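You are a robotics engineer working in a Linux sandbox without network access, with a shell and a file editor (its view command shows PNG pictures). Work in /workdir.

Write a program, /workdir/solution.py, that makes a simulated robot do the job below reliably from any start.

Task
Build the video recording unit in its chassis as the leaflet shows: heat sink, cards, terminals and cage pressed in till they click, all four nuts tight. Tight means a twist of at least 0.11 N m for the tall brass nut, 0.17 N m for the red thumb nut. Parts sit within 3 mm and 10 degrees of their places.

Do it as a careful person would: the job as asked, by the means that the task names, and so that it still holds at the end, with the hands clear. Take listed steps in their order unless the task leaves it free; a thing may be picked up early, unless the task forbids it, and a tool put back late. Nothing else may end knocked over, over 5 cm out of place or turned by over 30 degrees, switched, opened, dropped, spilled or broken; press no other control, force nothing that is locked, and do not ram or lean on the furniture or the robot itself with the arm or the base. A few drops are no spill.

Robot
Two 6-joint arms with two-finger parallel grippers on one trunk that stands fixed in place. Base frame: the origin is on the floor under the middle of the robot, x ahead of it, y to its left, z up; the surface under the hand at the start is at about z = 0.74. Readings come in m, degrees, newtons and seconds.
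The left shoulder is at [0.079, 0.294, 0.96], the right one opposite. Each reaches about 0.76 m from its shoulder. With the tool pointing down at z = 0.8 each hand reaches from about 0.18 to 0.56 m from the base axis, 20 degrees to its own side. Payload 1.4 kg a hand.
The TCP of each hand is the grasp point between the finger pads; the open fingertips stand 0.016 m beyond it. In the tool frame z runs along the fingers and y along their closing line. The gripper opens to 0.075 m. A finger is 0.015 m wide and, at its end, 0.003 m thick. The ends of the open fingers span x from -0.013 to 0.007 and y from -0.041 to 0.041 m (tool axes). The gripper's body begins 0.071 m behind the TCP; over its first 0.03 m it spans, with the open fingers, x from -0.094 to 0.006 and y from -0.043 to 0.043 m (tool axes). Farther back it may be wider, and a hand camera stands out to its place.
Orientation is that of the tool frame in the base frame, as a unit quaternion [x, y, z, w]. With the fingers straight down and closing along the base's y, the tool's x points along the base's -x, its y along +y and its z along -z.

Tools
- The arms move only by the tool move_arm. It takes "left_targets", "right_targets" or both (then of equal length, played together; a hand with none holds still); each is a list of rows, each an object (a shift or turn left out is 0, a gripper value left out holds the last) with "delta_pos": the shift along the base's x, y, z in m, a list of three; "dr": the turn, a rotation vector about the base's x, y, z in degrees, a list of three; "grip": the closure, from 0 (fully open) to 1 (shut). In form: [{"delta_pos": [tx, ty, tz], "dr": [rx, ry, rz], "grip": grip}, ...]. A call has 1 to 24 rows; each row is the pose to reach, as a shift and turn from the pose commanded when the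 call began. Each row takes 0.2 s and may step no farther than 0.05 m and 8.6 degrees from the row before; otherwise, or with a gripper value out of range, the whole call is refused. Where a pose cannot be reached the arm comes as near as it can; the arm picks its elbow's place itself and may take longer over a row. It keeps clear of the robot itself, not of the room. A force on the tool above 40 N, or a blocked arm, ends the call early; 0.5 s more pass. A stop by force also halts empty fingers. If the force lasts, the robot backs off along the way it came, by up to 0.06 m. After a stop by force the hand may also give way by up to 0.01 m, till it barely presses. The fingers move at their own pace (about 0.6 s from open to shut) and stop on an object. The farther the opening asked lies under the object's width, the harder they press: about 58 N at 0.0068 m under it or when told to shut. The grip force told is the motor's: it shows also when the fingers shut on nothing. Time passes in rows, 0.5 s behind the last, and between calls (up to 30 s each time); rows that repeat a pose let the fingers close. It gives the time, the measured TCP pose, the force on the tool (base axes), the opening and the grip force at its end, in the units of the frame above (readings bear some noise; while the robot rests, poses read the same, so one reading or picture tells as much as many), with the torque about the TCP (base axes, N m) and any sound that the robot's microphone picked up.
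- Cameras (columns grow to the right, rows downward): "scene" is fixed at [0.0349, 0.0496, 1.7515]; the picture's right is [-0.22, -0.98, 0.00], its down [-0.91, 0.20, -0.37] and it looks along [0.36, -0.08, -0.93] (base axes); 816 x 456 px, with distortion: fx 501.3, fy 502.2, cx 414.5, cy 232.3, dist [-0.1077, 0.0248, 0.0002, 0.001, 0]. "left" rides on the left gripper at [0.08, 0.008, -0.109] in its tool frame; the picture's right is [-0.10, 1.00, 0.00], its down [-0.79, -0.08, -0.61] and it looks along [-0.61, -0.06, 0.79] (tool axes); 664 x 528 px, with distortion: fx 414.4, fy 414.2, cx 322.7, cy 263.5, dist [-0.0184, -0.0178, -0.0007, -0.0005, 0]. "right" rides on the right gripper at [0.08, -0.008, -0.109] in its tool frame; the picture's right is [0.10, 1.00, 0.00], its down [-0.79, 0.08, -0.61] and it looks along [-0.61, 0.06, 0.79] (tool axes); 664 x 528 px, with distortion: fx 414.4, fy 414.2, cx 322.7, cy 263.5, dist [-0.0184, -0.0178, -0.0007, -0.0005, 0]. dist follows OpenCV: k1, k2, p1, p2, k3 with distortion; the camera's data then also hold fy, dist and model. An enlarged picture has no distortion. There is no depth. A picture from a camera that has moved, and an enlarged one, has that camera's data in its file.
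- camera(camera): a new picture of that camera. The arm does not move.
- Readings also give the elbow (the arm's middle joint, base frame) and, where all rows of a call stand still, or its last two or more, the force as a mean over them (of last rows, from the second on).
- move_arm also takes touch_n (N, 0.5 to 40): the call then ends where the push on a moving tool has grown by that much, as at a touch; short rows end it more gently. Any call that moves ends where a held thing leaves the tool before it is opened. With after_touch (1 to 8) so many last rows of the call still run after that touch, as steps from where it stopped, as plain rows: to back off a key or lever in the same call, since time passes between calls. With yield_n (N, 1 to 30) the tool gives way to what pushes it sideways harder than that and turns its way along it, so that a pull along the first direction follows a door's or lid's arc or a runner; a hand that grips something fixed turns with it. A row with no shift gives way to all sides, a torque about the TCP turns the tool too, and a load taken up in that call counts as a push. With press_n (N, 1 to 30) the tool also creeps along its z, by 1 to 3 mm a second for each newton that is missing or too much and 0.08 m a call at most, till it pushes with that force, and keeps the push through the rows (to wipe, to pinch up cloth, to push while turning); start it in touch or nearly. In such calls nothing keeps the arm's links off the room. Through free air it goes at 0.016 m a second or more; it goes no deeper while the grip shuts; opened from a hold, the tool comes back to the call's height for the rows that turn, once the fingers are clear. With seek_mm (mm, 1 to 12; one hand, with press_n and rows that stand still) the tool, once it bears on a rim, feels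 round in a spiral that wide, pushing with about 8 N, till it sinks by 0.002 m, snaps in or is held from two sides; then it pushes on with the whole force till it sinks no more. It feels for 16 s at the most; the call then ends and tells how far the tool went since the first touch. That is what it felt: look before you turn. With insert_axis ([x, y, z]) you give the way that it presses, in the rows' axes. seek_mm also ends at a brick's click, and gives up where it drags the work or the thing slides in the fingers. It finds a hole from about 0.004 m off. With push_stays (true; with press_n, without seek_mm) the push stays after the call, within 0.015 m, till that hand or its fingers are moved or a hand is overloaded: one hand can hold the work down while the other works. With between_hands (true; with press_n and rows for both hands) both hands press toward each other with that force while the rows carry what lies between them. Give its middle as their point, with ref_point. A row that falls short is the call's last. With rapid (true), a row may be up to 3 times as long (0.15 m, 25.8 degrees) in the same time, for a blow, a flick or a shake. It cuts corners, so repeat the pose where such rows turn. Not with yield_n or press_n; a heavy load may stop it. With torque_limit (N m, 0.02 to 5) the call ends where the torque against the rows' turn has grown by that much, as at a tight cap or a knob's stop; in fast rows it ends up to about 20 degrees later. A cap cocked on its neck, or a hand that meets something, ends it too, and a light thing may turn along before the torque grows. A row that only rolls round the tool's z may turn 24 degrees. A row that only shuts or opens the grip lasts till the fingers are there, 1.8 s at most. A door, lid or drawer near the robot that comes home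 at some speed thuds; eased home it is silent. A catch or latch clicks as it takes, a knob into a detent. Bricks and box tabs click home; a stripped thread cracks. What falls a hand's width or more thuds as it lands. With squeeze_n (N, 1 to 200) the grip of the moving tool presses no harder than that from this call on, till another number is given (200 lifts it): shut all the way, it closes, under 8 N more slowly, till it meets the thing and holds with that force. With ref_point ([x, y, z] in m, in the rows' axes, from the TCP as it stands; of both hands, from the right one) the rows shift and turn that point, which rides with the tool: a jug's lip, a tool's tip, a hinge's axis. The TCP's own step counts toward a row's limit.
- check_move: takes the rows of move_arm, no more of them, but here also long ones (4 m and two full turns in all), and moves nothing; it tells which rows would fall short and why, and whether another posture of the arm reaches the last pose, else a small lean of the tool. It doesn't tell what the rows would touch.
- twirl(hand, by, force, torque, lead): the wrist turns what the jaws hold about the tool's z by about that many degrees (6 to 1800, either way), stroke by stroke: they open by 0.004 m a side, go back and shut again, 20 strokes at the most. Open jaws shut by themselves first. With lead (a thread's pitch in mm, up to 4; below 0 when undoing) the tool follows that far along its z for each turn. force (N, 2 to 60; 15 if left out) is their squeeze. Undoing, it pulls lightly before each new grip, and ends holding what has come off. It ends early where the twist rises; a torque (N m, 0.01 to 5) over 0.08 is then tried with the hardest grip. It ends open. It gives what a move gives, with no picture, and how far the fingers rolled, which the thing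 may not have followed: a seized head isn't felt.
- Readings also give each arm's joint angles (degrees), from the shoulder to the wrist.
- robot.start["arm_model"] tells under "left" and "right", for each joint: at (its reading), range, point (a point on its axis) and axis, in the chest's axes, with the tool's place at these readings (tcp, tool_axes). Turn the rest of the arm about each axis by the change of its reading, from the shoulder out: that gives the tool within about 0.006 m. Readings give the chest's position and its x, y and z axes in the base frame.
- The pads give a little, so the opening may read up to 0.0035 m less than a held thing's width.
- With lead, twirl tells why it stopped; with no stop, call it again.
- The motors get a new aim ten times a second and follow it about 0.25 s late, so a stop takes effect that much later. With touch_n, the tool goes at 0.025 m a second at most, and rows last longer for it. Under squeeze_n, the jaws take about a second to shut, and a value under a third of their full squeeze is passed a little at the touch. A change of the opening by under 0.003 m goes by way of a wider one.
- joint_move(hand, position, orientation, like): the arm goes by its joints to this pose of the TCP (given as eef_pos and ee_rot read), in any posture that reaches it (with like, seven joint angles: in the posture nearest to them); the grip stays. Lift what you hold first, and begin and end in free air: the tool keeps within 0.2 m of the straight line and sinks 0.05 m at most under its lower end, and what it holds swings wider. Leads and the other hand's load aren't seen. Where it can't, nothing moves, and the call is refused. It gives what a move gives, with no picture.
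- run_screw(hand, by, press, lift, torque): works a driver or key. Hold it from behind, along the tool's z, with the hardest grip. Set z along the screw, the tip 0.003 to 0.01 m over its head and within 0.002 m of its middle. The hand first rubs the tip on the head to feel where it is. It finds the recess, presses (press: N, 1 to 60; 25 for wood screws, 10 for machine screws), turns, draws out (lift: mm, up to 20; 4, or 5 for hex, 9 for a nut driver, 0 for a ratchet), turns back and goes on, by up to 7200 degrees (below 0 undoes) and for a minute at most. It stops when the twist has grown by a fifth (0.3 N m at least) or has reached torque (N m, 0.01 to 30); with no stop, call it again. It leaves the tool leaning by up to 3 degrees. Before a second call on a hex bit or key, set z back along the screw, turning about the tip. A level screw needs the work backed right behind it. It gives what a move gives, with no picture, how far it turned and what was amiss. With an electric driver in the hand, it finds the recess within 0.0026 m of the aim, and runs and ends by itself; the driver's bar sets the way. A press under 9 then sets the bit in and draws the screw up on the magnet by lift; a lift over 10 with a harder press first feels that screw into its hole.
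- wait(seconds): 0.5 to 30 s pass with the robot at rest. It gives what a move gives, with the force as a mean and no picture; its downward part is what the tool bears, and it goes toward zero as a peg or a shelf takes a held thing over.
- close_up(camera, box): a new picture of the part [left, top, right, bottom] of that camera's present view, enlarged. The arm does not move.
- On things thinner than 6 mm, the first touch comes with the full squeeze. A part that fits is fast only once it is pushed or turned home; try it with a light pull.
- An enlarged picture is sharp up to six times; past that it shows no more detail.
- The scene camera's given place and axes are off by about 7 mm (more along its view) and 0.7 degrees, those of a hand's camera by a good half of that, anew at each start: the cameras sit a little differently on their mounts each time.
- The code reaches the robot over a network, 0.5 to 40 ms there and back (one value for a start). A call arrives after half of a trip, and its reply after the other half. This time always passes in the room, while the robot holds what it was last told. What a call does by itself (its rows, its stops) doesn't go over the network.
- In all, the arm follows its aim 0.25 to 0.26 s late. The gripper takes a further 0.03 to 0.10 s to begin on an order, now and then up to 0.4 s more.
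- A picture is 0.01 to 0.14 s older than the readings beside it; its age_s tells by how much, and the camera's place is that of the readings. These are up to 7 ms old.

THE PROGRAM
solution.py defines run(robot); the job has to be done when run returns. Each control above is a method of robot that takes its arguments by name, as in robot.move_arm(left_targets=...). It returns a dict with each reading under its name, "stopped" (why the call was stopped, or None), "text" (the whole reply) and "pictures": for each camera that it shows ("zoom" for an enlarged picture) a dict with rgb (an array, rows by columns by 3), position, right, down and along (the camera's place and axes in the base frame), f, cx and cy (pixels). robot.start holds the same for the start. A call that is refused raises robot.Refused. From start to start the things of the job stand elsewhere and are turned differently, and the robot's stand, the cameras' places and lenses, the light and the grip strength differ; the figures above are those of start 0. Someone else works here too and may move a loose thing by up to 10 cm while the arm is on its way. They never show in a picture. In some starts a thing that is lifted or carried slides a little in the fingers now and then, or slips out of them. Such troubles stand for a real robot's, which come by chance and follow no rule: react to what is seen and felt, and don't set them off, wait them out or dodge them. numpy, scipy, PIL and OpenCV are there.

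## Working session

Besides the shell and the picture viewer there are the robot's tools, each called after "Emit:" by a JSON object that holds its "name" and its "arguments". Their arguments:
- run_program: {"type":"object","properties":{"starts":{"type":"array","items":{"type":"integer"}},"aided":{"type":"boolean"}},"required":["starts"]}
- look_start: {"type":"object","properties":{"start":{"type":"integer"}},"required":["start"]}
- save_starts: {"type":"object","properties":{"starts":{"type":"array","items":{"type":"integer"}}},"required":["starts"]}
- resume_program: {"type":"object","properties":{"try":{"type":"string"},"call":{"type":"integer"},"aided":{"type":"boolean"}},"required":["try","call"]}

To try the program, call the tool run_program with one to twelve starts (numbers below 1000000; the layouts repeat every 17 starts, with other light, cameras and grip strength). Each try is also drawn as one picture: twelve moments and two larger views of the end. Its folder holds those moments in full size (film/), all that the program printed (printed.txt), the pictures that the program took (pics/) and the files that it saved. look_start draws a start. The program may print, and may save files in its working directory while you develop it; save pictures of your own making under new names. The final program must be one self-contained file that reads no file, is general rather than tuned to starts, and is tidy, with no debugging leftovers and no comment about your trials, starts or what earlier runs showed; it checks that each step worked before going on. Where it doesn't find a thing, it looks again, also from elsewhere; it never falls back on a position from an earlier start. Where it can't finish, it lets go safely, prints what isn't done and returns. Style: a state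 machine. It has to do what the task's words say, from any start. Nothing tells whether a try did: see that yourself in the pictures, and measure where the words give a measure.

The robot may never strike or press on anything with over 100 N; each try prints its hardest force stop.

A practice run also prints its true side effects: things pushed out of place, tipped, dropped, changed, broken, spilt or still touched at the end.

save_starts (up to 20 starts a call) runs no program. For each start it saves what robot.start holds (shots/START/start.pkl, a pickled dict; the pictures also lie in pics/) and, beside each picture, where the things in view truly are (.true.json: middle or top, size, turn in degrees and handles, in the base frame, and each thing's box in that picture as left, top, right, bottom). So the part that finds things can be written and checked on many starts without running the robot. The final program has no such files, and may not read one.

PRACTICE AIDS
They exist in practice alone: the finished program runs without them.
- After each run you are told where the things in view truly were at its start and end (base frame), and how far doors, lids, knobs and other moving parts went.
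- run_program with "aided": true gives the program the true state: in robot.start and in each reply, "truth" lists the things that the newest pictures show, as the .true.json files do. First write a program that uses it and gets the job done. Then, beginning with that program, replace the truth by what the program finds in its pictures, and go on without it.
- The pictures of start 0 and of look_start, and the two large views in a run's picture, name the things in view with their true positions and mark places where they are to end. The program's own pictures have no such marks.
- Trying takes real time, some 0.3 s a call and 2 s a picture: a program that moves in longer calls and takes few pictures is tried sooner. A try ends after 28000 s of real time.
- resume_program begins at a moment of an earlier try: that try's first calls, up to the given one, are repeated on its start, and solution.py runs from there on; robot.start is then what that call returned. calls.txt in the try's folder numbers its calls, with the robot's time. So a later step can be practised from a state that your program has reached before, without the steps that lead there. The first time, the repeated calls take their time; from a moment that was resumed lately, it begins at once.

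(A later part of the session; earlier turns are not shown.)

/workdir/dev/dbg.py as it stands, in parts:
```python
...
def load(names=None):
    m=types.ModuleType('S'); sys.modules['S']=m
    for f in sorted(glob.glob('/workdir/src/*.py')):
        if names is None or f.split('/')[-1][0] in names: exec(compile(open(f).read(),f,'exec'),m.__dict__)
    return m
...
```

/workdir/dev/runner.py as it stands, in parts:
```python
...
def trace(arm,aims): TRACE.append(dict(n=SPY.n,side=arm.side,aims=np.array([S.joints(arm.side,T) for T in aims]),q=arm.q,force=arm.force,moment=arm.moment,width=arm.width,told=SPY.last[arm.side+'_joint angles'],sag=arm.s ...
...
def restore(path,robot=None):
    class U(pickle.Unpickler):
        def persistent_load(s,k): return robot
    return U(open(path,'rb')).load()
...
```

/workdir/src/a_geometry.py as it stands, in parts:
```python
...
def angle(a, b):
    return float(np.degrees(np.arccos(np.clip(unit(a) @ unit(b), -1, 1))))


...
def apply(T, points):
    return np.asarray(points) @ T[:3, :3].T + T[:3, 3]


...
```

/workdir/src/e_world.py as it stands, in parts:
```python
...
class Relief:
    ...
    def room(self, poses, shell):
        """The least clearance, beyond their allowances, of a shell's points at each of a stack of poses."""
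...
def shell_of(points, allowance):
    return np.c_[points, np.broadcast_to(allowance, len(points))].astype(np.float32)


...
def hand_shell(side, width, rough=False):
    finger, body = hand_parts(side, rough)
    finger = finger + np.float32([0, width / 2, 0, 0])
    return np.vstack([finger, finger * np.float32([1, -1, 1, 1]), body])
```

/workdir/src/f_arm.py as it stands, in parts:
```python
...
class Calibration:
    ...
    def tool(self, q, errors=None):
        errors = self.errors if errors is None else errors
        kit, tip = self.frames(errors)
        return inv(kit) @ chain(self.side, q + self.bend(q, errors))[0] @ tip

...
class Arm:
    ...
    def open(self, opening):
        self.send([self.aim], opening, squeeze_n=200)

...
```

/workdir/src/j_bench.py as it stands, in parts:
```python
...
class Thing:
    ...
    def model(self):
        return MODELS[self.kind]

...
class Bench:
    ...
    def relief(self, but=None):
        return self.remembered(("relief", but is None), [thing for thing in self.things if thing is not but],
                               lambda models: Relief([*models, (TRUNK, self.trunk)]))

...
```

```bash
cd /workdir && cat src/k_plan.py src/l_hands.py
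```

```text
# ---------------------------------------------------------------------------------------------- choosing grasps

# Where each part may be gripped: closing axis, the box between the two faces, and what such a grip costs extra.
HANDLES = {
    "board": [(1, (-12, 6), (-30, -18), (2, 14.7), 0), (0, (-12, 6), (-30, -18), (2, 14.7), 0.5),
              (1, (-12, 12), (37.8, 46.2), (2, 8.6), 3), (0, (-42.2, -33.8), (-16, 16), (2, 8.7), 3)],
    "brass nut": [(1, (-0.5, 0.5), (-8, 8), (13.5, 21.5), 0)],
    "red nut": [(1, (-0.5, 0.5), (-12, 12), (5.5, 13.5), 0)],
    "coin cell": [(1, (-7.5, 7.5), (-1.6, 1.6), (2, 19), 0)],
    "heat sink": [(1, (-16, 16), (-16, 16), (0, 18.3), 0), (0, (-16, 16), (-16, 16), (0, 18.3), 0.7)],
    "power card": [(1, (-8, 8), (-5, 5), (10.8, 28.8), 0), (0, (-21, 21), (-1, 1), (0, 32), 0.5)],
    "memory card": [(1, (-1, 1), (-27, 27), (0, 28), 0.5), (0, (-2.2, 2.2), (-12, 12), (10, 25), 0)],
    "terminal": [(1, (-5, 5), (-12, 12), (6, 18), 0), (0, (-5, 5), (-12, 12), (6, 18), 0)],
    "fan": [(1, (-5, 5), (-20, 20), (0, 40), 0), (0, (-5, 5), (-20, 20), (0, 40), 0.5)],
    "filter": [(1, (-1.5, 1.5), (-20, 20), (0, 56), 0.5), (0, (-1.5, 1.5), (-15, 15), (42, 56), 0)],
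    "cage": [(1, (-22, 22), (-1.9, 1.9), (20, 40), 0), (1, (-20, 20), (-27, 27), (5, 22), 2)],
    "disk": [(1, (-25, 25), (-7.5, 7.5), (40, 70), 0)],
    "lid": [(0, (-13, 13), (-24, 24), (67, 83), 0)]}
# The axes that may point up when a part is laid down on the way, and the holders that keep it upright.
RESTS = {"board": [Z], "brass nut": [Z, X, -Z], "red nut": [Z, X, -Z], "coin cell": [Y], "heat sink": [Z, X, Y],
         "power card": [Y], "memory card": [X], "terminal": [Z, X, Y], "fan": [Z, X], "filter": [X], "cage": [Z],
         "disk": [], "lid": [Z]}
STANDS = {"power card": ["power card"], "memory card": ["memory card"], "coin cell": ["coin cell"], "filter": ["filter"],
          "disk": ["disk a", "disk b"]}
PICK_GAP, RELEASE_GAP, LEAST_ROOM, REGRASP = 3.0, 0.8, 0.2, 6.0


class Grips:
    """Tool poses in a part's frame, with their widths and costs. Those of a group have the same orientation."""

    def __init__(self, poses, width, cost, group):
        self.poses, self.width, self.cost, self.group = map(np.array, (poses, width, cost, group))
        self.first = np.flatnonzero(np.diff(self.group, prepend=-1))

    def least(self, values):
        return np.minimum.reduceat(values, self.first)


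@functools.lru_cache(2)
def grips_of(kind):
    """All ways to lay the finger pads on a handle; a wide patch of contact near the part's middle is cheap."""
    rows = []
    for axis, *ranges, extra in HANDLES[kind]:
        closing, (across, height) = np.eye(3)[axis], [np.linspace(*ranges[k], int(np.ptp(ranges[k])) + 1) for k in (1 - axis, 2)]
        face = np.mean(ranges[axis]) * closing + np.array([a * np.eye(3)[1 - axis] + h * Z for a in across for h in height])
        middle = face.mean(0)
        for sign, turn in itertools.product((1, -1), range(0, 360, 3)):
            z = spin(turn * closing) @ -Z
            if z[2] > -0.4 and kind in ("board", "cage", "disk", "lid") or turn and kind == "coin cell":
                continue
            R = np.array([np.cross(sign * closing, z), sign * closing, z]).T
            local = (face - middle) @ R
            near = local[:, 2].min()
            places = np.array([(x, 0, near + depth - 16) for depth in (6, 8, 10, 12.5, 15, 18, 22, 27) for x in (-6, -3, 0, 3, 6, 10, 14)])
            x, z = (local[:, k] - places[:, k, None] for k in (0, 2))
            on = (x < FINGER_FRONT - 1.5) & (z < 14.5) & (z > -12) & (x > FINGER[0][1] + 2 + 0.87 * (z - 16))
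            count = np.maximum(on.sum(1), 1)
            centre = on @ face / count[:, None]
            spread = np.sqrt(np.maximum(on @ (face ** 2).sum(1) / count - (centre ** 2).sum(1), 1e-6))
            off = np.abs(centre[:, 1 - axis] - middle[1 - axis])
            rim = np.abs((on * x).sum(1) / count + 2)
            cost = extra + (2.6 / spread) ** 2 + (off / 7) ** 2 + (rim / 9) ** 2
            group = rows[-1][3] + 1 if rows else 0
            rows += [(pose(middle + R @ p, R), np.ptp(ranges[axis]), c, group) for p, c in zip(places, cost) if c < extra + 4.5]
    return Grips(*zip(*rows))


def twins(kind, T):
    """All poses in which a part looks just as at T."""
    if kind not in ROUND:
        return np.array([T @ pose(R=S) for S in SYMMETRIES.get(kind, HALF_TURN[:1])])
    axis, middle = ROUND[kind], MODELS[kind].middle
    poses = np.array([T @ turned(HERE, a * axis, middle) for a in range(360)])
    if kind == "coin cell":
        return poses[::3]
    if abs(T[2, 2]) > 0.94:
        return poses[::10]
    level = np.abs(poses[:, 2, 1])
    return poses[np.argsort(np.where((level <= np.roll(level, 1)) & (level <= np.roll(level, -1)), level, 9))[:2]]


def posture_cost(arm, tools):
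    """Joints near their limits, a leaning hand and a camera that looks along the table all cost."""
    spare = arm.reach(tools)
    lean, sight = (np.degrees(np.arccos(np.clip(-tools[..., 2, :3] @ axis, -1, 1))) for axis in (Z, arm.mount[:3, 2]))
    cost = (np.maximum(12 - spare, 0) / 6) ** 2 + (lean / 60) ** 2 + (np.maximum(sight - 55, 0) / 22) ** 2
    return np.where((spare > LEEWAY) & (lean < 70), cost, np.inf)


def room_cost(room):
    return np.where(room > LEAST_ROOM, (np.maximum(3 - room, 0) / 1.4) ** 2, np.inf)


class Site:
    """What it costs an arm to hold a part at any of some poses with each grip. The costs start as lower bounds."""

    def __init__(self, arm, relief, grips, poses, gap_, wanted=True, extra=0.0):
        self.arm, self.relief, self.grips, self.poses, self.gap = arm, relief, grips, poses, gap_
        self.base = np.full((len(poses), len(grips.cost)), np.inf)
        for row, T, more in zip(self.base, poses, np.broadcast_to(extra, len(poses))):
            tools = T @ grips.poses[grips.first]
            slope = np.degrees(np.arcsin(np.abs(tools[:, 2, 1]).clip(0, 1)))
            rough = np.where((slope < 32) & (arm.reach(tools) > -6) & (tools[:, 2, 2] < -0.3), (slope / 16) ** 2, np.inf)
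            some = np.flatnonzero(np.isfinite(rough[grips.group]) & wanted)
            row[some] = posture_cost(arm, T @ grips.poses[some]) + rough[grips.group[some]] + more
        self.cost, self.sure = self.base.copy(), ~np.isfinite(self.base)
        self.measure(*np.nonzero(~self.sure), True)

    def measure(self, k, i, rough=False):
        for width in np.unique(self.grips.width[i]):
            some = (self.grips.width[i] == width) & ~self.sure[k, i]
            a, b = k[some], i[some]
            room = self.relief.room(self.poses[a] @ self.grips.poses[b], hand_shell(self.arm.side, width + 2 * self.gap, rough))
            self.cost[a, b] = self.base[a, b] + room_cost(room)
            self.sure[a, b] = not rough


def cheapest(sites, extra=0.0, bound=np.inf):
    """The cheapest grip that serves at all the sites: its cost, its number and the part's pose at each site."""
    for batch in range(20, 400, 10):
        total = sites[0].grips.cost + extra + sum(site.cost.min(0) for site in sites)
        best = np.argsort(total)[:batch]
        best = best[total[best] < bound]
        choices = [site.cost[:, best].argmin(0) for site in sites]
        sure = np.all([site.sure[k, best] for site, k in zip(sites, choices)], 0)
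        if not len(best):
            break
        n = sure.argmax()
        if sure[n] and total[best[n]] < total[best[0]] + 0.3:
            return total[best[n]], best[n], [site.poses[k[n]] for site, k in zip(sites, choices)]
        for site, k in zip(sites, choices):
            site.measure(k, best)
    return np.inf, None, None


def on_ground(model, R):
    """The pose with that orientation in which the part touches z = 0 with its middle over the origin."""
    return pose(-(R @ model.middle) * (1, 1, 0) - (model.corners @ R[2]).min() * Z, R)


class Rest:
    """One way of putting a part down, and the places (frames on the ground) where there is room for it."""

    def __init__(self, kind, relief, rng, up=None, holder=None):
        model, R = MODELS[kind], np.eye(3) if holder else spin(swing(up, Z))
        self.holder, self.T = holder, on_ground(model, R)
        angles = np.array([(0, 0, 0)] + [a * axis for axis in (X, Y) for a in (-6, -3, 3, 6)], float)
        angles = angles[:1] if model.radius > 45 else angles * (0.7 if holder else 1)
        self.leans = np.array([on_ground(model, spin(a) @ R) for a in angles])
        self.leans[:, :2, 3] *= not holder
        self.lean_costs = (np.linalg.norm(angles, axis=1) / (3 if holder else 5)) ** 2
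        if holder:
            self.places = np.array([pose((*HOLDERS[holder][0], 0), R) for R in HALF_TURN])
            if (relief.height(self.places[:1, :3, 3]) > 1).any():
                self.places = self.places[:0]
            return
        corners = apply(self.T, model.corners)
        foot = np.array([(x, y, 0) for x, y in itertools.product(
            *(np.linspace(a, b, int((b - a) / 9) + 2) for a, b in zip(corners.min(0)[:2], corners.max(0)[:2])))])
        count = 4000 if model.radius < 45 else 12000
        places = np.tile(HERE, (count, 1, 1))
        places[:, :3, :3] = Rotation.from_rotvec(np.outer(rng.integers(0, 24, count) * 15, Z), degrees=True).as_matrix()
        places[:, :2, 3] = rng.uniform((TABLE_FRONT + 25, -335), (90, 390), (count, 2))
        places[:, 2, 3] = ground(places[:, :3, 3])
        for points in (foot[[0, -1, len(foot) // 2]], foot):
            points = points @ places[:, :3, :3].transpose(0, 2, 1) + places[:, None, :3, 3]
            edge = np.min([ground(points + 9 * d) for d in (X, -X, Y, -Y)], 0)
            flat = (relief.height(points, 5) < points[..., 2] + 0.5) & (edge == points[..., 2]) & (points[..., 0] > TABLE_FRONT + 15)
            places = places[flat.all(1)]
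        self.places = places[:450]

    def ground_costs(self, grips):
        """For each grip: what the ground alone makes it cost to take the part up, and to put it down."""
        costs = []
        for T in self.leans:
            tools, cost = T @ grips.poses, np.full(len(grips.cost), np.inf)
            for width in np.unique(grips.width):
                some = (grips.width == width) & (np.abs(tools[:, 2, 1]) < 0.02) & (tools[:, 2, 2] < -0.3)
                shell = hand_shell("left", width, True)
                cost[some] = room_cost((tools[some, 2, :3] @ shell[:, :3].T - shell[:, 3]).min(1) + tools[some, 2, 3])
            costs.append(cost)
        return costs[0], np.min(costs + self.lean_costs[:, None], 0)

    def place_costs(self, arm, relief, grips, useful):
        """Rough costs for each place and each useful group of grips."""
        costs = np.full((len(self.places), len(grips.first)), np.inf)
        tools = self.places[:, None] @ self.T @ grips.poses[grips.first[useful]]
        some = posture_cost(arm, tools)
        free = np.isfinite(some)
        tools = tools[free]
        tools[:, 2, 3] += 6
        some[free] += np.where(relief.room(tools, hand_shell(arm.side, 30, True)[::5]) > 0, 0, np.inf)
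        costs[:, useful] = some
        return costs


class Move:
    """An arm takes a part with a grip and carries it from one pose to another: its seat, a holder or the ground."""

    def __init__(self, side, grips, number, start, end, onto):
        self.side, self.grip, self.width = side, grips.poses[number], grips.width[number]
        self.start, self.end, self.onto = start, end, onto


def rests_of(kind, relief, rng):
    rests = [Rest(kind, relief, rng, up=up) for up in RESTS[kind]]
    return [rest for rest in rests + [Rest(kind, relief, rng, holder=name) for name in STANDS.get(kind, ())] if len(rest.places)]


def plan(bench, arms, thing, seats, prices, rng):
    """The next move that brings a part toward one of its seats. prices: extra costs for each arm and for a regrasp."""
    grips, relief = grips_of(thing.kind), bench.relief(thing)
    goals = np.vstack([twins(thing.kind, seat) for seat in seats])
    pick = {side: Site(arm, bench.relief(), grips, twins(thing.kind, thing.T), PICK_GAP, extra=prices[side]) for side, arm in arms.items()}
    seat = {side: Site(arm, relief, grips, goals, RELEASE_GAP) for side, arm in arms.items()}
    least, move = np.inf, None
    for side in arms:
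        cost, number, poses = cheapest([pick[side], seat[side]], bound=least)
        if cost < least:
            least, move = cost, Move(side, grips, number, *poses, "seat")
    debug(f"  direct {least:.1f}; pick", [round(cheapest([s])[0], 1) for s in pick.values()], "seat", [round(cheapest([s])[0], 1) for s in seat.values()])  #d
    step = prices["regrasp"]
    if least < step + 3:
        return least, move
    rests = rests_of(thing.kind, relief, rng)
    grounds = [rest.ground_costs(grips) for rest in rests]
    tables = [{side: rest.place_costs(arm, relief, grips, np.isfinite(grips.least(down))) for side, arm in arms.items()}
              for rest, (_, down) in zip(rests, grounds)]

    def over_places(table, costs):
        return np.min([(table[side] + grips.least(grips.cost + costs[side])).min(1) for side in arms], 0)

    onward = {side: np.full(len(grips.cost), np.inf) for side in arms}
    for again in range(3):
        ahead = [over_places(table, {side: up + np.minimum(seat[side].cost.min(0), onward[side]) for side in arms})
                 for table, (up, _) in zip(tables, grounds)]
        for side in arms if again < 2 and rests else ():
            onward[side] = step + 1 + np.min([down + (table[side] + value[:, None]).min(0)[grips.group]
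                                              for table, value, (_, down) in zip(tables, ahead, grounds)], 0)
    offers = sorted((total, n, j) for n, (table, value, (_, down)) in enumerate(zip(tables, ahead, grounds))
                    for j, total in enumerate(step + value + over_places(table, {s: down + pick[s].cost.min(0) for s in arms})))
    good = 0
    for total, n, j in offers[:70]:
        if total > least - 0.5 or good >= 12:
            break
        rest, (up, down) = rests[n], grounds[n]
        place, first, then = rest.places[j], (np.inf, None), np.inf
        for side, arm in arms.items():
            site = Site(arm, relief, grips, place @ rest.leans, PICK_GAP, np.isfinite(down + pick[side].cost.min(0)), rest.lean_costs)
            cost, number, poses = cheapest([pick[side], site], bound=min(first[0], least - step))
            if cost < first[0]:
                first = cost, Move(side, grips, number, *poses, rest.holder or "ground")
        for side, arm in arms.items() if first[1] else ():
            site = Site(arm, relief, grips, (place @ rest.T)[None], PICK_GAP, np.isfinite(up), 0.5 * (side != first[1].side))
            then = min(then, cheapest([site, seat[side]], bound=then)[0])
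            then = min(then, cheapest([site], onward[side], then)[0])
        good += np.isfinite(then)
        if first[0] + step + then < least:
            least, move = first[0] + step + then, first[1]
            move.rest = place @ rest.T
    return least, move

# ------------------------------------------------------------------------------------------- taking and putting

SQUEEZE = 30.0


def like(kind, T, other):
    """The pose nearest to another one in which a part looks just as at T."""
    if kind not in ROUND:
        return min(twins(kind, T), key=lambda twin: gap(twin, other)[1])
    middle, axis, now = MODELS[kind].middle, T[:3, :3] @ ROUND[kind], other[:3, :3] @ ROUND[kind]
    R = spin(swing(now, axis if axis @ now > 0 or kind != "coin cell" else -axis)) @ other[:3, :3]
    return pose(apply(T, middle) - R @ middle, R)


def within_reach(arm, T, point=(0, 0, 0)):
    """The tool pose, leant about a point of the tool as little as the arm needs to take it."""
    waist = np.radians(arm.readings(T)[0])
    poses = np.array([turned(T, sign * a * at(np.sin(waist), -np.cos(waist), 0), apply(T, point))
                      for a in np.arange(0, 25, 0.5) for sign in (1, -1)])
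    spare = np.minimum(arm.reach(poses), LEEWAY / 2)
    return poses[spare.argmax()]


def above(arm, relief, T, least, shell, room):
    """The lowest tool pose, at least so high above T, at which a shell has that much room."""
    for height in np.arange(least, 160, 4):
        lifted = within_reach(arm, shifted(T, height * Z))
        if relief.room(lifted[None], shell)[0] > room:
            break
    return lifted


def widest_gap(arm, relief, T, width, most):
    """How far each finger can stand off a part without coming near other things."""
    gaps = np.arange(1.0, min(most, (WIDEST - width) / 2) + 0.1, 0.5)
    rooms = np.array([relief.room(T[None], hand_shell(arm.side, width + 2 * g))[0] for g in gaps])
    return gaps[np.argmax(np.minimum(gaps, rooms + 0.5) + 0.01 * gaps)]


def rise(arm, height):
    arm.glide([within_reach(arm, shifted(arm.T, height * Z))], 8.0)


def look_at(bench, arm, thing):
    """The fit of a part at about the place where it was last known to lie."""
    view, _ = bench.look(arm, around(thing.middle, 1.4 * thing.model.radius + 5))
    return bench.identify(arm, view, thing.kind, thing.middle, thing)


def take(bench, arm, thing, move):
    """From above the part: goes down round it, shuts the fingers and lifts it."""
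    tool, model = move.start @ move.grip, thing.model
    arm.open(move.width + 2 * widest_gap(arm, bench.relief(thing), tool, move.width, 6))
    tips = apply(tool, [(x, 0, FINGER[0][0]) for x in (FINGER[0][1], FINGER_FRONT)])[:, 2].min()
    arm.settle(within_reach(arm, shifted(tool, (apply(move.start, model.corners)[:, 2].max() + 6 - tips) * Z)))
    arm.glide([tool], 5.0)
    debug(f"  down: miss {arm.miss(tool).round(1)}")  #d
    for _ in range(2):
        if arm.miss(tool)[2] > -3.5 and np.abs(arm.miss(tool)).max() > 1.3:
            arm.glide([tool])
    debug(f"  at grip: miss {arm.miss(tool).round(1)} {gap(tool, arm.T)[1]:.1f} force {arm.force}")  #d
    if np.abs(arm.miss(tool)).max() > 3:
        raise Trouble(f"the fingers did not get round the {thing.kind}")
    x, _, z, _, turn, _ = difference(inv(tool) @ arm.T, HERE)
    arm.close(SQUEEZE)
    debug(f"  closed: width {arm.width:.1f} of {move.width:.1f} squeeze {arm.squeeze} miss {arm.miss(tool).round(1)}")  #d
    if not holds(arm, move.width):
        raise Trouble(f"the fingers did not close on the {thing.kind}")
    bench.things.remove(thing)
    arm.load = Thing(thing.kind, inv(move.grip @ pose((x, 0, z), spin(turn * Y))), trust((1.2, 0.3, 1.2), (1.5, 2.5, 1.5)))
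    rise(arm, 22)


def holds(arm, width):
    return max(width - 4, 0.25 * width) < arm.width < width + 2.5


def look_at_load(bench, arm):
    """Learns from one pair of pictures where the arm is and how the part sits in its fingers."""
    load = arm.load
    view, _ = bench.look(arm, around(apply(arm.T, load.middle), 1.3 * load.model.radius + 14))
    view.T, covers = arm.mount, [(hand_cover(round(arm.width * 2) / 2), HERE)]
    found = fit(load.model, [view], load.T, load.info, (1.2, 0.8, 0.5, 0.3, 0.22), covers, np.zeros(3))
    snap(f"held {found.score:.2f} n{found.count}", view, [(load.model, found.T), (bench.unit(), inv(arm.T))], covers + [(load.model, found.T)])  #d
    debug(f"  held {found.score:.2f} n{found.count} moved {difference(found.T @ inv(load.T), HERE).round(1)}")  #d
    load.T = found.T
    return found


def hold_at(arm, goal, height=0.0):
    """The tool pose that holds the load so far above a pose."""
    return shifted(like(arm.load.kind, goal, arm.T @ arm.load.T), height * Z) @ inv(arm.load.T)


def push(arm, T, force):
    """Presses the load down with a force while the tool keeps to T. Gives the height of the load over that pose."""
    foot = arm.load.T[:3, 3]
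    arm.steer([arm.posture(T, -force * Z, foot)], 0, 0)
    debug(f"   push {force:.0f}: off {(-arm.miss(T, foot)).round(1)} turn {difference(arm.T, T)[3:].round(1)} F {arm.force} w {arm.width:.1f}")  #d
    return -arm.miss(T, foot)[2]


def let_go(bench, arm, width):
    """Opens the fingers as far as there is room and rises clear. Gives the part as it should now lie."""
    thing = Thing(arm.load.kind, arm.T @ arm.load.T, trust(2, 4))
    arm.open(width + 2 * widest_gap(arm, bench.relief(), arm.T, width, 5))
    arm.load, arm.sag = None, np.zeros(6)
    bench.things.append(thing)
    clear = above(arm, bench.relief(), arm.T, 20, hand_shell(arm.side, WIDEST), 3)
    arm.glide([clear], 8.0)
    arm.open(WIDEST)
    return thing


def sweep(arm, relief, grip, width, nut):
    """The widest turn about a nut's axis that the hand can make with a grip: its first and its last yaw."""
    yaws = np.arange(-180, 180, 4)
    tools = np.array([turned(nut, a * Z, nut[:3, 3]) for a in yaws]) @ grip
    free = arm.reach(tools) > LEEWAY
    free[free] = relief.room(tools[free], hand_shell(arm.side, width + 5)) > 0.8
    ends = np.flatnonzero(np.diff(np.r_[0, free, 0])).reshape(-1, 2)
    return [(yaws[b - 1], yaws[a]) for a, b in ends]
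```

```bash
cd /workdir && cat src/p_job.py dev/runner.py dev/res.py dev/off.py dev/sn.py build.py tmp/h5.py tmp/t30.py; cat dev/cfg.json
```

```text
# ------------------------------------------------------------------------------------------------ state machine

class Seat:
    """Where a part belongs, the height at which it enters there, and how it is made fast."""

    def __init__(self, kind, place, mouth, fastening=None, on_board=False):
        self.kind, self.place, self.mouth, self.fastening, self.on_board = kind, np.array(place, float), mouth, fastening, on_board


TOP = BOARD_Z + PCB
LEAFLET = [Seat("board", BOARD_AT, STUD_TOP), *(Seat("brass nut", (*stud, TOP), STUD_TOP, "thread") for stud in STUDS),
           Seat("coin cell", (-6, -5, TOP), 17.7, None, True), Seat("heat sink", (6, 39, 11.5), 13.6, "click", True),
           Seat("power card", (20, 77, TOP), 17.6, "click", True), Seat("memory card", (-28, 27, TOP), 17.7, "click", True),
           *(Seat("terminal", (46, y, TOP), 16.4, "click", True) for y in (57, 25)),
           Seat("fan", (-48, 40, FLOOR_Z), 19.5), Seat("filter", (-58, 40, FLOOR_Z), 19.2),
           Seat("cage", (0, -60, FLOOR_Z), 15, "click"), *(Seat("disk", (0, y, 7.3), 27) for y in (-44, -76)),
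           Seat("lid", (0, 0, 17), 28), *(Seat("red nut", (*post, 84), POST_TOP, "thread") for post in POSTS)]


class State(enum.Enum):
    FIND_KIT = "find_kit"
    SEARCH = "search"
    NEXT_STEP = "next_step"
    PLAN = "plan"
    APPROACH = "approach"
    GRIP = "grip"
    CARRY = "carry"
    LOWER = "lower"
    PRESS = "press"
    TIGHTEN = "tighten"
    RELEASE = "release"
    RECOVER = "recover"
    FINISH = "finish"
    DONE = "done"


class Job:
    """Each state is a method that does one step, checks it and returns the next state."""

    def __init__(self, robot):
        self.robot, self.state, self.rng = robot, State.FIND_KIT, np.random.default_rng(0)
        self.arms, self.arm, self.bench = {}, None, None
        self.wanted, self.near, self.looks_left = list(SIGNS), None, 16
        self.todo, self.thing, self.move, self.troubles = list(LEAFLET), None, None, 0

    def step(self):
        try:
            self.state = getattr(self, self.state.value)()
        except Trouble as trouble:
            debug(f"TROUBLE in {self.state.value}: {trouble}")  #d
            self.troubles += 1
            self.state = State.RECOVER

    def park(self, arm):
        travel(arm, self.bench.fog(), PARK * (SIDES[arm.side], 1, 1, 1, 1, 1))

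    def use(self, arm):
        """Lets this arm work: the other one gets out of its way, and the first time its errors are learnt."""
        if arm is not self.arm:
            other = next(other for other in self.arms.values() if other is not arm)
            travel(other, self.bench.relief() if other is self.arm else self.bench.fog(), PARK * (SIDES[other.side], 1, 1, 1, 1, 1))
            self.arm = arm
        if arm.mount is arm.told_mount:
            measure_mount(arm)
        for _ in range(8):
            sightings = [sighting[0] for sighting in arm.calibration.sightings]
            if len(sightings) >= 3 and arm.whites:
                return
            travel(arm, self.bench.fog(), chassis_vantage(arm, self.bench.fog(), sightings, self.rng))
            view, score = self.bench.look(arm)
            debug(f"{arm.side} sighting {score:.2f}")  #d
            if score and len(sightings) >= 2 and arm.whites:
                self.bench.examine(arm, view)
        raise Trouble(f"the {arm.side} camera does not find the kit")

    def find_kit(self):
        kit = find_kit(View(self.robot.start["pictures"]["scene"])).T
        self.arms = {side: Arm(self.robot, side, kit) for side in SIDES}
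        self.bench = Bench(kit)
        self.use(self.arms["left"])
        return State.SEARCH

    def search(self):
        if not any(self.bench.missing(kind) for kind in self.wanted) or self.looks_left == 0:
            return State.NEXT_STEP
        self.looks_left -= 1
        interest = np.ones(len(CELLS_SEARCHED))
        offers = [(*self.bench.best_vantage(arm, interest, self.rng), arm) for arm in self.arms.values()]
        T, gain, arm = max(offers, key=lambda offer: offer[1] * (2.5 if offer[2] is self.arm else 1))
        debug(f"search {arm.side} gains {[round(o[1]) for o in offers]} missing {[k for k in SIGNS if self.bench.missing(k)]}")  #d
        fresh = len(arm.calibration.sightings) < 3
        self.use(arm)
        if not fresh and T is not None:
            travel(arm, self.bench.fog(), T)
            self.bench.examine(arm, self.bench.look(arm)[0])
        return State.SEARCH

    @property
    def seat(self):
        return self.todo[0]

    def next_step(self):
        if not self.todo:
            return State.FINISH
        debug(f"== {self.seat.kind} {self.seat.place}")  #d
        self.troubles = 0
        if not self.bench.loose(self.seat.kind):
            self.todo.pop(0)
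            return State.NEXT_STEP
        self.thing = self.bench.loose(self.seat.kind)[0]
        return State.PLAN

    def plan(self):
        prices = {side: 0.7 * (arm is not self.arm) for side, arm in self.arms.items()}
        cost, self.move = plan(self.bench, self.arms, self.thing, [pose(self.seat.place)], {**prices, "regrasp": REGRASP}, self.rng)
        if self.move is None:
            debug("no plan")  #d
            self.todo.pop(0)
            return State.NEXT_STEP
        debug(f"plan {cost:.1f} {self.move.side} w{self.move.width:.0f} lean {angle((self.move.start @ self.move.grip)[:3, 2], -Z):.0f}>{angle((self.move.end @ self.move.grip)[:3, 2], -Z):.0f} onto {self.move.onto} {self.thing.middle.round()} > {self.move.end[:3, 3].round()}")  #d
        return State.APPROACH

    def approach(self):
        arm, relief, thing, move = self.arms[self.move.side], self.bench.relief(), self.thing, self.move
        self.use(arm)
        travel(arm, relief, above(arm, relief, move.start @ move.grip, 24, hand_shell(arm.side, WIDEST), 5))
        found = look_at(self.bench, arm, thing)
        debug(f"  seen {found.score:.2f} c{found.colour:.2f} s{found.shown:.2f} moved {np.round(gap(like(thing.kind, found.T, move.start), move.start, thing.model.middle), 1)}")  #d
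        if found.score < 0.5:
            raise Trouble(f"the {thing.kind} is not where it was")
        thing.T, planned = found.T, move.start
        move.start = like(thing.kind, found.T, planned)
        shift, turn = gap(planned, move.start, thing.model.middle)
        return State.GRIP if shift < 3 and turn < 5 else State.PLAN

    def grip(self):
        take(self.bench, self.arm, self.thing, self.move)
        return State.CARRY

    def entry(self):
        """How far above its end the part begins to enter its place."""
        onto = self.move.onto
        return 0 if onto == "ground" else (self.seat.mouth - self.seat.place[2] if onto == "seat" else HOLDERS[onto][2])

    def carry(self):
        arm, relief = self.arm, self.bench.relief()
        travel(arm, relief, above(arm, relief, self.move.end @ self.move.grip, self.entry() + 14, arm.shell(), 4))
        if not holds(arm, self.move.width):
            raise Trouble(f"the {self.thing.kind} has slipped out")
        look_at_load(self.bench, arm)
        return State.LOWER

    def lower(self):
        arm, goal = self.arm, self.move.end
        arm.heard = ""
        foot = arm.load.T[:3, 3]
        arm.settle(within_reach(arm, hold_at(arm, goal, self.entry() + 8), foot), point=foot)
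        look_at_load(self.bench, arm)
        threaded = self.move.onto == "seat" and self.seat.fastening == "thread"
        tool = hold_at(arm, goal, self.entry() - 3 if threaded else 0)
        arm.glide([within_reach(arm, hold_at(arm, goal, self.entry() + 3), foot), tool], 2.5, foot)
        debug(f"  lowered {(-arm.miss(tool, foot)).round(1)}")  #d
        push(arm, tool, 3)
        look_at_load(self.bench, arm)
        debug(f"  seen at {difference(arm.T @ arm.load.T, like(arm.load.kind, goal, arm.T @ arm.load.T)).round(1)}")  #d
        if self.move.onto == "seat" and self.seat.fastening:
            return State.TIGHTEN if threaded else State.PRESS
        return State.RELEASE

    def press(self):
        arm = self.arm
        tool = hold_at(arm, self.move.end)
        for force in range(6, 26, 2):
            if "snap" in arm.heard:
                break
            push(arm, tool, force)
        push(arm, tool, 2)
        return State.RELEASE

    def tighten(self):
        return State.RELEASE

    def release(self):
        arm, move = self.arm, self.move
        arm.steer([arm.q + arm.sag], 0)
        thing = self.thing = let_go(self.bench, arm, move.width)
        if move.onto != "seat":
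            thing.T = move.rest
            thing.T = look_at(self.bench, arm, thing).T
            return State.PLAN
        view, _ = self.bench.look(arm, around(thing.middle, 1.3 * thing.model.radius + 8))
        covers = arm.cover() + self.bench.covers(view.T[:3, 3], thing.middle, 1.5 * thing.model.radius, thing)
        found = fit(thing.model, [view], thing.T, trust(2, 3), (1.5, 1, 0.6, 0.4, 0.25), covers)
        snap(f"seated {found.score:.2f}", view, [(thing.model, found.T), (self.bench.unit(), HERE)], covers + [(thing.model, found.T)])  #d
        debug(f"  seated {found.score:.2f} n{found.count} off {difference(found.T, like(thing.kind, move.end, found.T)).round(1)}")  #d
        thing.T, thing.seated = move.end, True
        self.todo.pop(0)
        return State.NEXT_STEP

    def recover(self):
        return State.FINISH

    def finish(self):
        return State.DONE


def run(robot):
    np.empty(30_000_000, np.uint8)
    job = Job(robot)
    while job.state is not State.DONE:
        job.step()
"""Runs the src modules with debugging output, state pickles and resume."""
from dbg import *
import os,time,io,json,traceback
S=load()
CFG=json.load(open('/workdir/dev/cfg.json'))
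class Spy:
    def __init__(s,r): s.r=r;s.start=r.start;s.Refused=r.Refused;s.n=0;s.pics=0;s.t=r.start.get('t',0);s.truth={};s.see(r.start)
    def see(s,x):
        s.t=x.get('t',s.t)
        if x.get('truth'): s.last_truth=x['truth']
    def __getattr__(s,k):
        def f(**kw):
            s.n+=1;x=getattr(s.r,k)(**kw);s.see(x);s.pics+=k in('camera','close_up')
            odd=[l for l in x['text'].split('\n') if l.strip() and not l.startswith(('left_','right_','chest','t:','left joints allow','right joints allow'))]
            if k not in('camera','close_up') and odd: debug('  !!',k,' / '.join(odd)[:400])
            s.last=x
            return x
        return f
SPY=None;LOG=None;NS=[0]
def debug(*a):
    print('%4d %6.1f'%(SPY.n,SPY.t),*a,file=LOG,flush=True)
def snap(name,view,items,covers=()):
    NS[0]+=1;os.makedirs('snaps',exist_ok=True)
    im=draw(S,view,items,covers);cv2.putText(im,'%d %s'%(SPY.n,name),(4,24),0,.8,(255,255,255),2)
    Image.fromarray(im).save('snaps/%04d_%03d.jpg'%(SPY.n,NS[0]%1000),quality=82)
    if CFG.get('keep'):
        v=dict(rgb=cv2.imencode('.jpg',view.rgb,[1,97])[1],f=view.f,centre=view.centre,T=view.T,name=name,items=[T for m,T in items],kinds=[next((k for k,x in S.MODELS.items() if x is m),None) for m,T in items])
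        pickle.dump(v,open('snaps/%04d_%03d.pkl'%(SPY.n,NS[0]%1000),'wb'))
TRACE=[]
def trace(arm,aims): TRACE.append(dict(n=SPY.n,side=arm.side,aims=np.array([S.joints(arm.side,T) for T in aims]),q=arm.q,force=arm.force,moment=arm.moment,width=arm.width,told=SPY.last[arm.side+'_joint angles'],sag=arm.sag))
S.debug=debug;S.snap=snap;S.trace=trace
class P(pickle.Pickler):
    def persistent_id(s,o): return 'robot' if o is SPY else None
def dump(job,path):
    c=None
    if job.bench: c,job.bench.cache=job.bench.cache,{}
    with open(path,'wb') as f: P(f).dump(job)
    if job.bench: job.bench.cache=c
def restore(path,robot=None):
    class U(pickle.Unpickler):
        def persistent_load(s,k): return robot
    return U(open(path,'rb')).load()
def run(robot):
    global SPY,LOG
    SPY=Spy(robot);LOG=open('debug.txt','w');os.makedirs('states',exist_ok=True);S.SPY=SPY
    if SPY.t>0:
        job=restore(CFG['resume'],SPY);SPY.n=int(os.path.basename(CFG['resume']).split('_')[0])
    else: job=S.Job(SPY)
    if CFG.get('hook'): exec(open(CFG['hook']).read(),dict(S.__dict__,S=S,job=job,SPY=SPY,CFG=CFG))
    n=0
    try:
        while job.state is not S.State.DONE:
            dump(job,'states/%04d_%s.pkl'%(SPY.n,job.state.value))
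            if CFG.get('until') and eval(CFG['until'],dict(S.__dict__,job=job,n=n,t=SPY.t)): break
            t0=time.process_time();st=job.state;job.step();n+=1
            if time.process_time()-t0>4: debug('  slow',st.value,'%.1f'%(time.process_time()-t0))
    except Exception:
        debug(traceback.format_exc());print(traceback.format_exc()[-500:])
    pickle.dump(TRACE,open('trace.pkl','wb'));dump(job,'end.pkl');debug('end',job.state.value,'pics',SPY.pics,'cpu %.0f'%time.process_time())
    print('calls',SPY.n,'t',SPY.t,'pics',SPY.pics)
import sys,json,glob,os
# res.py RUN CALL STATE [until] [hook]
r,n,st=sys.argv[1:4]
c=dict(keep=0,resume=f'/workdir/runs/{r}/states/{int(n):04d}_{st}.pkl');assert os.path.exists(c['resume'])
if len(sys.argv)>4 and sys.argv[4]: c['until']=sys.argv[4]
if len(sys.argv)>5: c['hook']='/workdir/'+sys.argv[5]
json.dump(c,open('/workdir/dev/cfg.json','w'))
import sys,time,json,os; sys.path.insert(0,'/workdir/dev')
import runner
from runner import *
globals().update({k:v for k,v in S.__dict__.items() if not k.startswith('_') and k!='run'})
S.debug=lambda *a:print(*a);S.snap=S.trace=lambda *a:None
from data import KIND,verdict
def truth(n):
    seen={}
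    for c in ['scene','left','right']:
        for t in json.load(open(f'/workdir/shots/{n%17}/pics/000_{c}.true.json'))['things']: seen[(t['name'],tuple(t['centre']))]=t
    T=list(seen.values());K=np.array(next(t for t in T if t['name']=='dust filter')['centre'])*1000+(195,-17.85,0);K[2]=750
    return T,K
import sys; sys.path.insert(0,'/workdir/dev')
from dbg import *
import os
# sn.py run from to [cols] [w] [every]
r=glob.glob('/workdir/runs/'+sys.argv[1])[0];a,b=int(sys.argv[2]),int(sys.argv[3]);A=[int(x) for x in sys.argv[4:]]+[None]*3
F=[f for f in sorted(glob.glob(r+'/snaps/*.jpg')) if a<=int(os.path.basename(f)[:4])<=b][::A[2] or 1]
sheet([np.array(Image.open(f)) for f in F],'/workdir/tmp/a.png',A[0] or 5,A[1] or 360);print(len(F))
import glob,sys
if sys.argv[1:]==['dev']:
    open('solution.py','w').write("import sys; sys.path.insert(0,'/workdir/dev')\nfrom runner import run\n")
else:
    text=''.join(l for f in sorted(glob.glob('src/*.py')) for l in open(f).read().replace('\n# ------','\n\n# ------',1).splitlines(True) if not l.rstrip().endswith('#d'))
    while '\n\n\n\n' in text: text=text.replace('\n\n\n\n','\n\n\n')
    open('solution.py','w').write(text);print(len(text.splitlines()),'lines')
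job.todo=[s for s in LEAFLET[1:3]]
def tighten():
    arm=job.arm;b=job.bench;seat=job.seat.place;nut=arm.T@arm.load.T
    nut=pose((*seat[:2],nut[2,3]),spin(swing(nut[:3,2],Z))@nut[:3,:3]);grip=inv(arm.load.T);w=job.move.width
    R=sweep(arm,b.relief(),grip,w,shifted(nut,(seat[2]-nut[2,3])*Z));debug('ranges',R)
    hi,lo=min(R,key=lambda r:max(r[1],0,-r[0]));now=0
    def tool(a): return turned(nut,a*Z,nut[:3,3])@grip
    for k in range(14):
        arm.glide([tool(a) for a in np.arange(now,lo-1,-4)],6.0,arm.load.T[:3,3],-2*Z)
        debug('stroke',k,'off',difference(arm.T@arm.load.T,tool(lo)@inv(grip)).round(1),'F',arm.force,'M',arm.moment,'w %.1f'%arm.width)
        look_at_load(b,arm);N=arm.T@arm.load.T;debug('  nut at',(N[:3,3]-seat).round(1),'tilt %.1f'%angle(N[:3,2],Z))
        nut=shifted(nut,(N[2,3]-nut[2,3])*Z)
        arm.steer([arm.posture(tool(lo))],0,0)
        arm.open(w+6)
        arm.glide([tool(a) for a in np.arange(lo,hi+1,4)],8.0,arm.load.T[:3,3]);now=hi
        arm.close(15);arm.load.T=inv(arm.T)@turned(nut,hi*Z,nut[:3,3])
    return State.RELEASE
S.Job.tighten=lambda self:tighten()
import sys; sys.path.insert(0,'/workdir/dev')
from off import *
S.debug=lambda *a:out.append(' '.join(map(str,a)).replace('np.float64','').replace('  ','')) if V else None
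V=len(sys.argv)>2
B=pose(BOARD_AT)
STEPS=[('board',B)]+[('brass nut',pose((*s,10.6))) for s in STUDS]+[('coin cell',pose((-6,-5,10.6))),('heat sink',pose((6,39,11.5))),('power card',pose((20,77,10.6))),('memory card',pose((-28,27,10.6))),('terminal',pose((46,57,10.6))),('terminal',pose((46,25,10.6))),('fan',pose((-48,40,5))),('filter',pose((-58,40,5))),('cage',pose((0,-60,5))),('disk',pose((0,-44,7.3))),('disk',pose((0,-76,7.3))),('lid',pose((0,0,17)))]+[('red nut',pose((*p,84))) for p in POSTS]
for n in map(int,sys.argv[1].split(',')):
    job=restore(f'runs/012_start{n}/end.pkl');b=job.bench;rng=np.random.default_rng(0);T,K=truth(n);t0=time.time()
    for t in list(b.things):
        if t.kind!='red nut' and t.kind not in KEPT_IN.values() and min(verdict(S,t.kind,t.T,x,K)[0] for x in T if KIND.get(x['name'])==t.kind)>25: b.things.remove(t)
    if n==3: b.things.append(Thing('red nut',pose((-281,-148,-10)),None))
    if n==13: b.things.append(Thing('red nut',pose((-272,-200,-10)),None))
    print('==',n,(K-(560,-13,750)).round())
    line=[]
    for kind,seat in STEPS:
        if not b.loose(kind): continue
        th=b.loose(kind)[0];out=[]
        for k in range(5):
            c,m=plan(b,job.arms,th,[seat],dict(left=0,right=0,regrasp=6),rng)
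            if m is None: out.append('FAIL at %s up %s'%(th.middle.round(),th.T[2,:3]));break
            A,E=m.start@m.grip,m.end@m.grip
            out.append('%.0f%s w%d %d>%d%s'%(c,m.side[0],m.width,angle(A[:3,2],-Z),angle(E[:3,2],-Z),'' if m.onto=='seat' else ' '+m.onto[:4]))
            if m.onto=='seat': break
            th.T=m.rest
        th.T=seat;th.seated=True
        line.append(kind[:4]+'['+'; '.join(out)+']')
    print(*line,'%.0fs'%(time.time()-t0),flush=True)
{"keep": 0, "resume": "/workdir/runs/013_start6/states/0111_next_step.pkl", "until": "len(job.todo)==1", "hook": "/workdir/tmp/h5.py"}
```

```bash
cd /workdir && ls runs; grep -v -e lead -e register runs/018_start6/debug.txt | tail -20 | cut -c1-420; echo; grep -v -e lead -e register -e settle runs/013_start5/debug.txt | tail -14 | cut -c1-420; ls runs/018_start6 runs/018_start6/film; cat dev/dbg.py
```

```text
002_start0
003_start0
004_start0
004_start3
005_start8
005_start9
006_start3
006_start8
007_start0
007_start12
007_start3
007_start8
008_start14
008_start6
008_start9
009_start2
009_start3
010_start12
010_start16
010_start3
010_start6
011_start0
011_start1
011_start10
011_start11
011_start13
011_start14
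011_start2
011_start4
011_start5
011_start7
011_start8
011_start9
012_start0
012_start1
012_start12
012_start13
012_start14
012_start16
012_start2
012_start3
012_start5
012_start6
012_start7
012_start9
013_start5
013_start6
014_start6
015_start5
016_start6
017_start6
018_start6
 111  157.4 == brass nut [30.  -5.  10.6]
 111  157.4   direct 2.3; pick [np.float64(1.2), np.float64(2.0)] seat [np.float64(1.6), np.float64(1.3)]
 111  157.4 plan 2.3 left w16 lean 30>30 onto seat [-211.   87.   11.] > [30. -5. 11.]
 114  163.9   seen 0.89 c0.68 s1.00 moved [2.2 0.2]
 116  169.1    settle [ 1.1 -0.5  1.5] 0.5 sag [-0.   0.  -0.   0.   0.1  0. ]
 117  170.6   down: miss [ 0.8 -0.8  0.9]
 117  170.6   at grip: miss [ 0.8 -0.8  0.9] 0.5 force [0.1 0.  1.4]
 118  171.9   closed: width 14.8 of 16.0 squeeze 30.6 miss [-0.3  0.2  0.7]
 120  175.6   !! move_arm stopped in row 8 (left hand): the held thing left the tool; the commanded pose is now the measured one
 120  175.6 TROUBLE in carry: the arm was stopped on its way
 120  175.6 end done pics 2 cpu 6

 173  227.5    push 27: off [-1.2  0.6 -1.5] turn [0.7 0.7 0.1] F [-8.8  7.3 -0.2] w 30.9
 174  229.4   !! move_arm stopped in row 5 (left hand): the arm was blocked; the commanded pose is now the measured one | left joints allow a turn about the tool's z of: [160.0, -80.0] / stops so far: 5 / stopped in row 5 (left hand): the arm was blocked; the commanded pose is now the measured one
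 174  229.4    push 30: off [ 0.1  1.6 -2.2] turn [0.5 0.7 0.2] F [-8.5  6.3  0.2] w 30.9
 175  230.3    push 2: off [ 0.5  1.4 -2. ] turn [0.3 0.8 0. ] F [ 6.1 -5.4  3.7] w 30.9
 181  234.4   seated 0.92 n1183 off [-0.1  0.1  0.8  0.   0.1 -0.7]
 181  234.4 == power card [20.  77.  10.6]
 181  234.4   direct inf; pick [np.float64(1.9), np.float64(7.3)] seat [np.float64(0.8), np.float64(1.0)]
 181  234.4 plan 14.5 left w42 lean 9>9 onto ground [-118.  285.    5.] > [-179.  343.   -5.]
 184  239.1   seen 0.90 c0.79 s1.00 moved [1.7 2.1]
 192  248.6   at grip: miss [-0.7 -0.1  0.4] 0.2 force [ 1.1  0.1 -0.5]
 193  249.9   closed: width 41.2 of 42.0 squeeze 26.6 miss [-0.3  0.2  0.9]
 195  253.9   !! move_arm stopped in row 9 (left hand): the held thing left the tool; the commanded pose is now the measured one | left joints allow a turn about the tool's z of: [200.0, -40.0] / stops so far: 5 / stopped in row 9 (left hand): the held thing left the tool; the commanded pose is now the measured one
 195  253.9 TROUBLE in carry: the arm was stopped on its way
 195  253.9 end done pics 74 cpu 62
runs/018_start6:
calls.txt
debug.txt
end.pkl
film
film.png
pics
printed.txt
snaps
solution.py
states
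trace.pkl

runs/018_start6/film:
00_157s.png
01_157s.png
02_167s.png
03_167s.png
04_167s.png
05_167s.png
06_176s.png
07_176s.png
08_176s.png
09_176s.png
10_176s.png
11_176s.png
import numpy as np, cv2, pickle, glob, sys, types
from PIL import Image
np.empty(30_000_000,'u1')
np.set_printoptions(precision=2,suppress=True,linewidth=170)
def load(names=None):
    m=types.ModuleType('S'); sys.modules['S']=m
    for f in sorted(glob.glob('/workdir/src/*.py')):
        if names is None or f.split('/')[-1][0] in names: exec(compile(open(f).read(),f,'exec'),m.__dict__)
    return m
def draw(S,view,items,covers=(),gamma=0.7,scale=1):
    im=np.clip((view.rgb/255)**gamma*270,0,255).astype('u1')
    if scale!=1: im=cv2.resize(im,None,fx=scale,fy=scale,interpolation=cv2.INTER_CUBIC)
    cols=[(255,0,255),(0,255,255),(255,255,0),(255,0,0),(0,0,255),(255,128,0)]
    for k,(m,T) in enumerate(items):
        p,t=S.seen_edges(m,T,view,[c for c in covers if c[0] is not m],5000)
        if not len(p): continue
        for u in (view.pixels(S.apply(T,p))+.5)*scale-.5:
            cv2.circle(im,(int(u[0]*16),int(u[1]*16)),10,cols[k%6],-1,cv2.LINE_AA,4)
    return im
def sheet(ims,path,cols=2,w=None):
    if w: ims=[cv2.resize(i,(w,int(i.shape[0]*w/i.shape[1])),interpolation=cv2.INTER_AREA) for i in ims]
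    h=max(i.shape[0] for i in ims);w=max(i.shape[1] for i in ims)
    W=np.zeros((h*((len(ims)+cols-1)//cols),w*cols,3),'u1')
    for j,i in enumerate(ims): W[(j//cols)*h:(j//cols)*h+i.shape[0],(j%cols)*w:(j%cols)*w+i.shape[1]]=i
    Image.fromarray(W).save(path)
```

```bash
cd /workdir && cat runs/018_start6/printed.txt | head -40; cat > tmp/u1.py <<'E'
import sys; sys.path.insert(0,'/workdir/dev')
from off import *
for r in ('018_start6','013_start5'):
    tr=pickle.load(open(f'runs/{r}/trace.pkl','rb'));job=restore(f'runs/{r}/end.pkl');arm=job.arms['left']
    print(r,arm.load.T[:3,3])
    for t in tr[-2:]:
        print(t['n'],len(t['aims']),'q',t['q'].round(1),'w',t['width'],t['force'])
        for q in t['aims']:
            T=arm.local@arm.calibration.tool(q);print('   ',T[:3,3].round(0),round(angle(T[:3,2],-Z)), job.bench.relief().room(T[None],np.vstack([hand_shell('left',job.move.width), shell_of(apply(arm.load.T,arm.load.model.skin),0)])).round(1))
        print('  at',(arm.local@arm.calibration.tool(t['q']))[:3,3].round(0))
E
OMP_NUM_THREADS=1 python tmp/u1.py
```

```text
calls 120 t 175.6 pics 2
018_start6 [-11.36   0.    23.99]
119 4 q [-64.2  40.   91.2  61.7  25.4  62.8] w 14.8 [ 0.9 -1.3 -1.4]
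    [-211.   82.   37.] 30 [8.5]
    [-211.   82.   45.] 30 [8.5]
    [-211.   82.   52.] 30 [8.5]
    [-211.   82.   52.] 30 [8.5]
  at [-212.   82.   49.]
120 24 q [-62.3  29.6  79.4  83.1  22.9  54.8] w 0.0 [-0.4  0.1 -0.2]
    [-211.   81.   70.] 30 [8.5]
    [-212.   81.  106.] 30 [12.]
    [-211.   80.  142.] 30 [12.]
    [-212.   81.  160.] 30 [12.]
    [-211.   81.  159.] 29 [12.]
    [-209.   79.  155.] 27 [12.]
    [-207.   78.  152.] 25 [12.]
    [-205.   75.  148.] 23 [12.]
    [-203.   72.  145.] 21 [12.]
    [-200.   69.  141.] 19 [12.]
    [-198.   64.  138.] 16 [12.]
    [-195.   60.  135.] 14 [12.]
    [-191.   54.  133.] 12 [12.]
    [-187.   49.  131.] 10 [12.]
    [-182.   43.  129.] 8 [12.]
    [-177.   36.  127.] 6 [12.]
    [-170.   30.  126.] 5 [12.]
    [-163.   24.  126.] 4 [12.]
    [-155.   17.  126.] 4 [12.]
    [-145.   11.  126.] 5 [12.]
    [-135.    5.  127.] 7 [12.]
    [-124.    0.  128.] 9 [12.]
    [-112.   -4.  130.] 11 [12.]
    [-99.  -8. 133.] 13 [12.]
  at [-209.   79.  156.]Traceback (most recent call last):
  File "/workdir/tmp/u1.py", line 4, in <module>
    tr=pickle.load(open(f'runs/{r}/trace.pkl','rb'));job=restore(f'runs/{r}/end.pkl');arm=job.arms['left']
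                   ~~~~^^^^^^^^^^^^^^^^^^^^^^^^^^^^
FileNotFoundError: [Errno 2] No such file or directory: 'runs/013_start5/trace.pkl'
```

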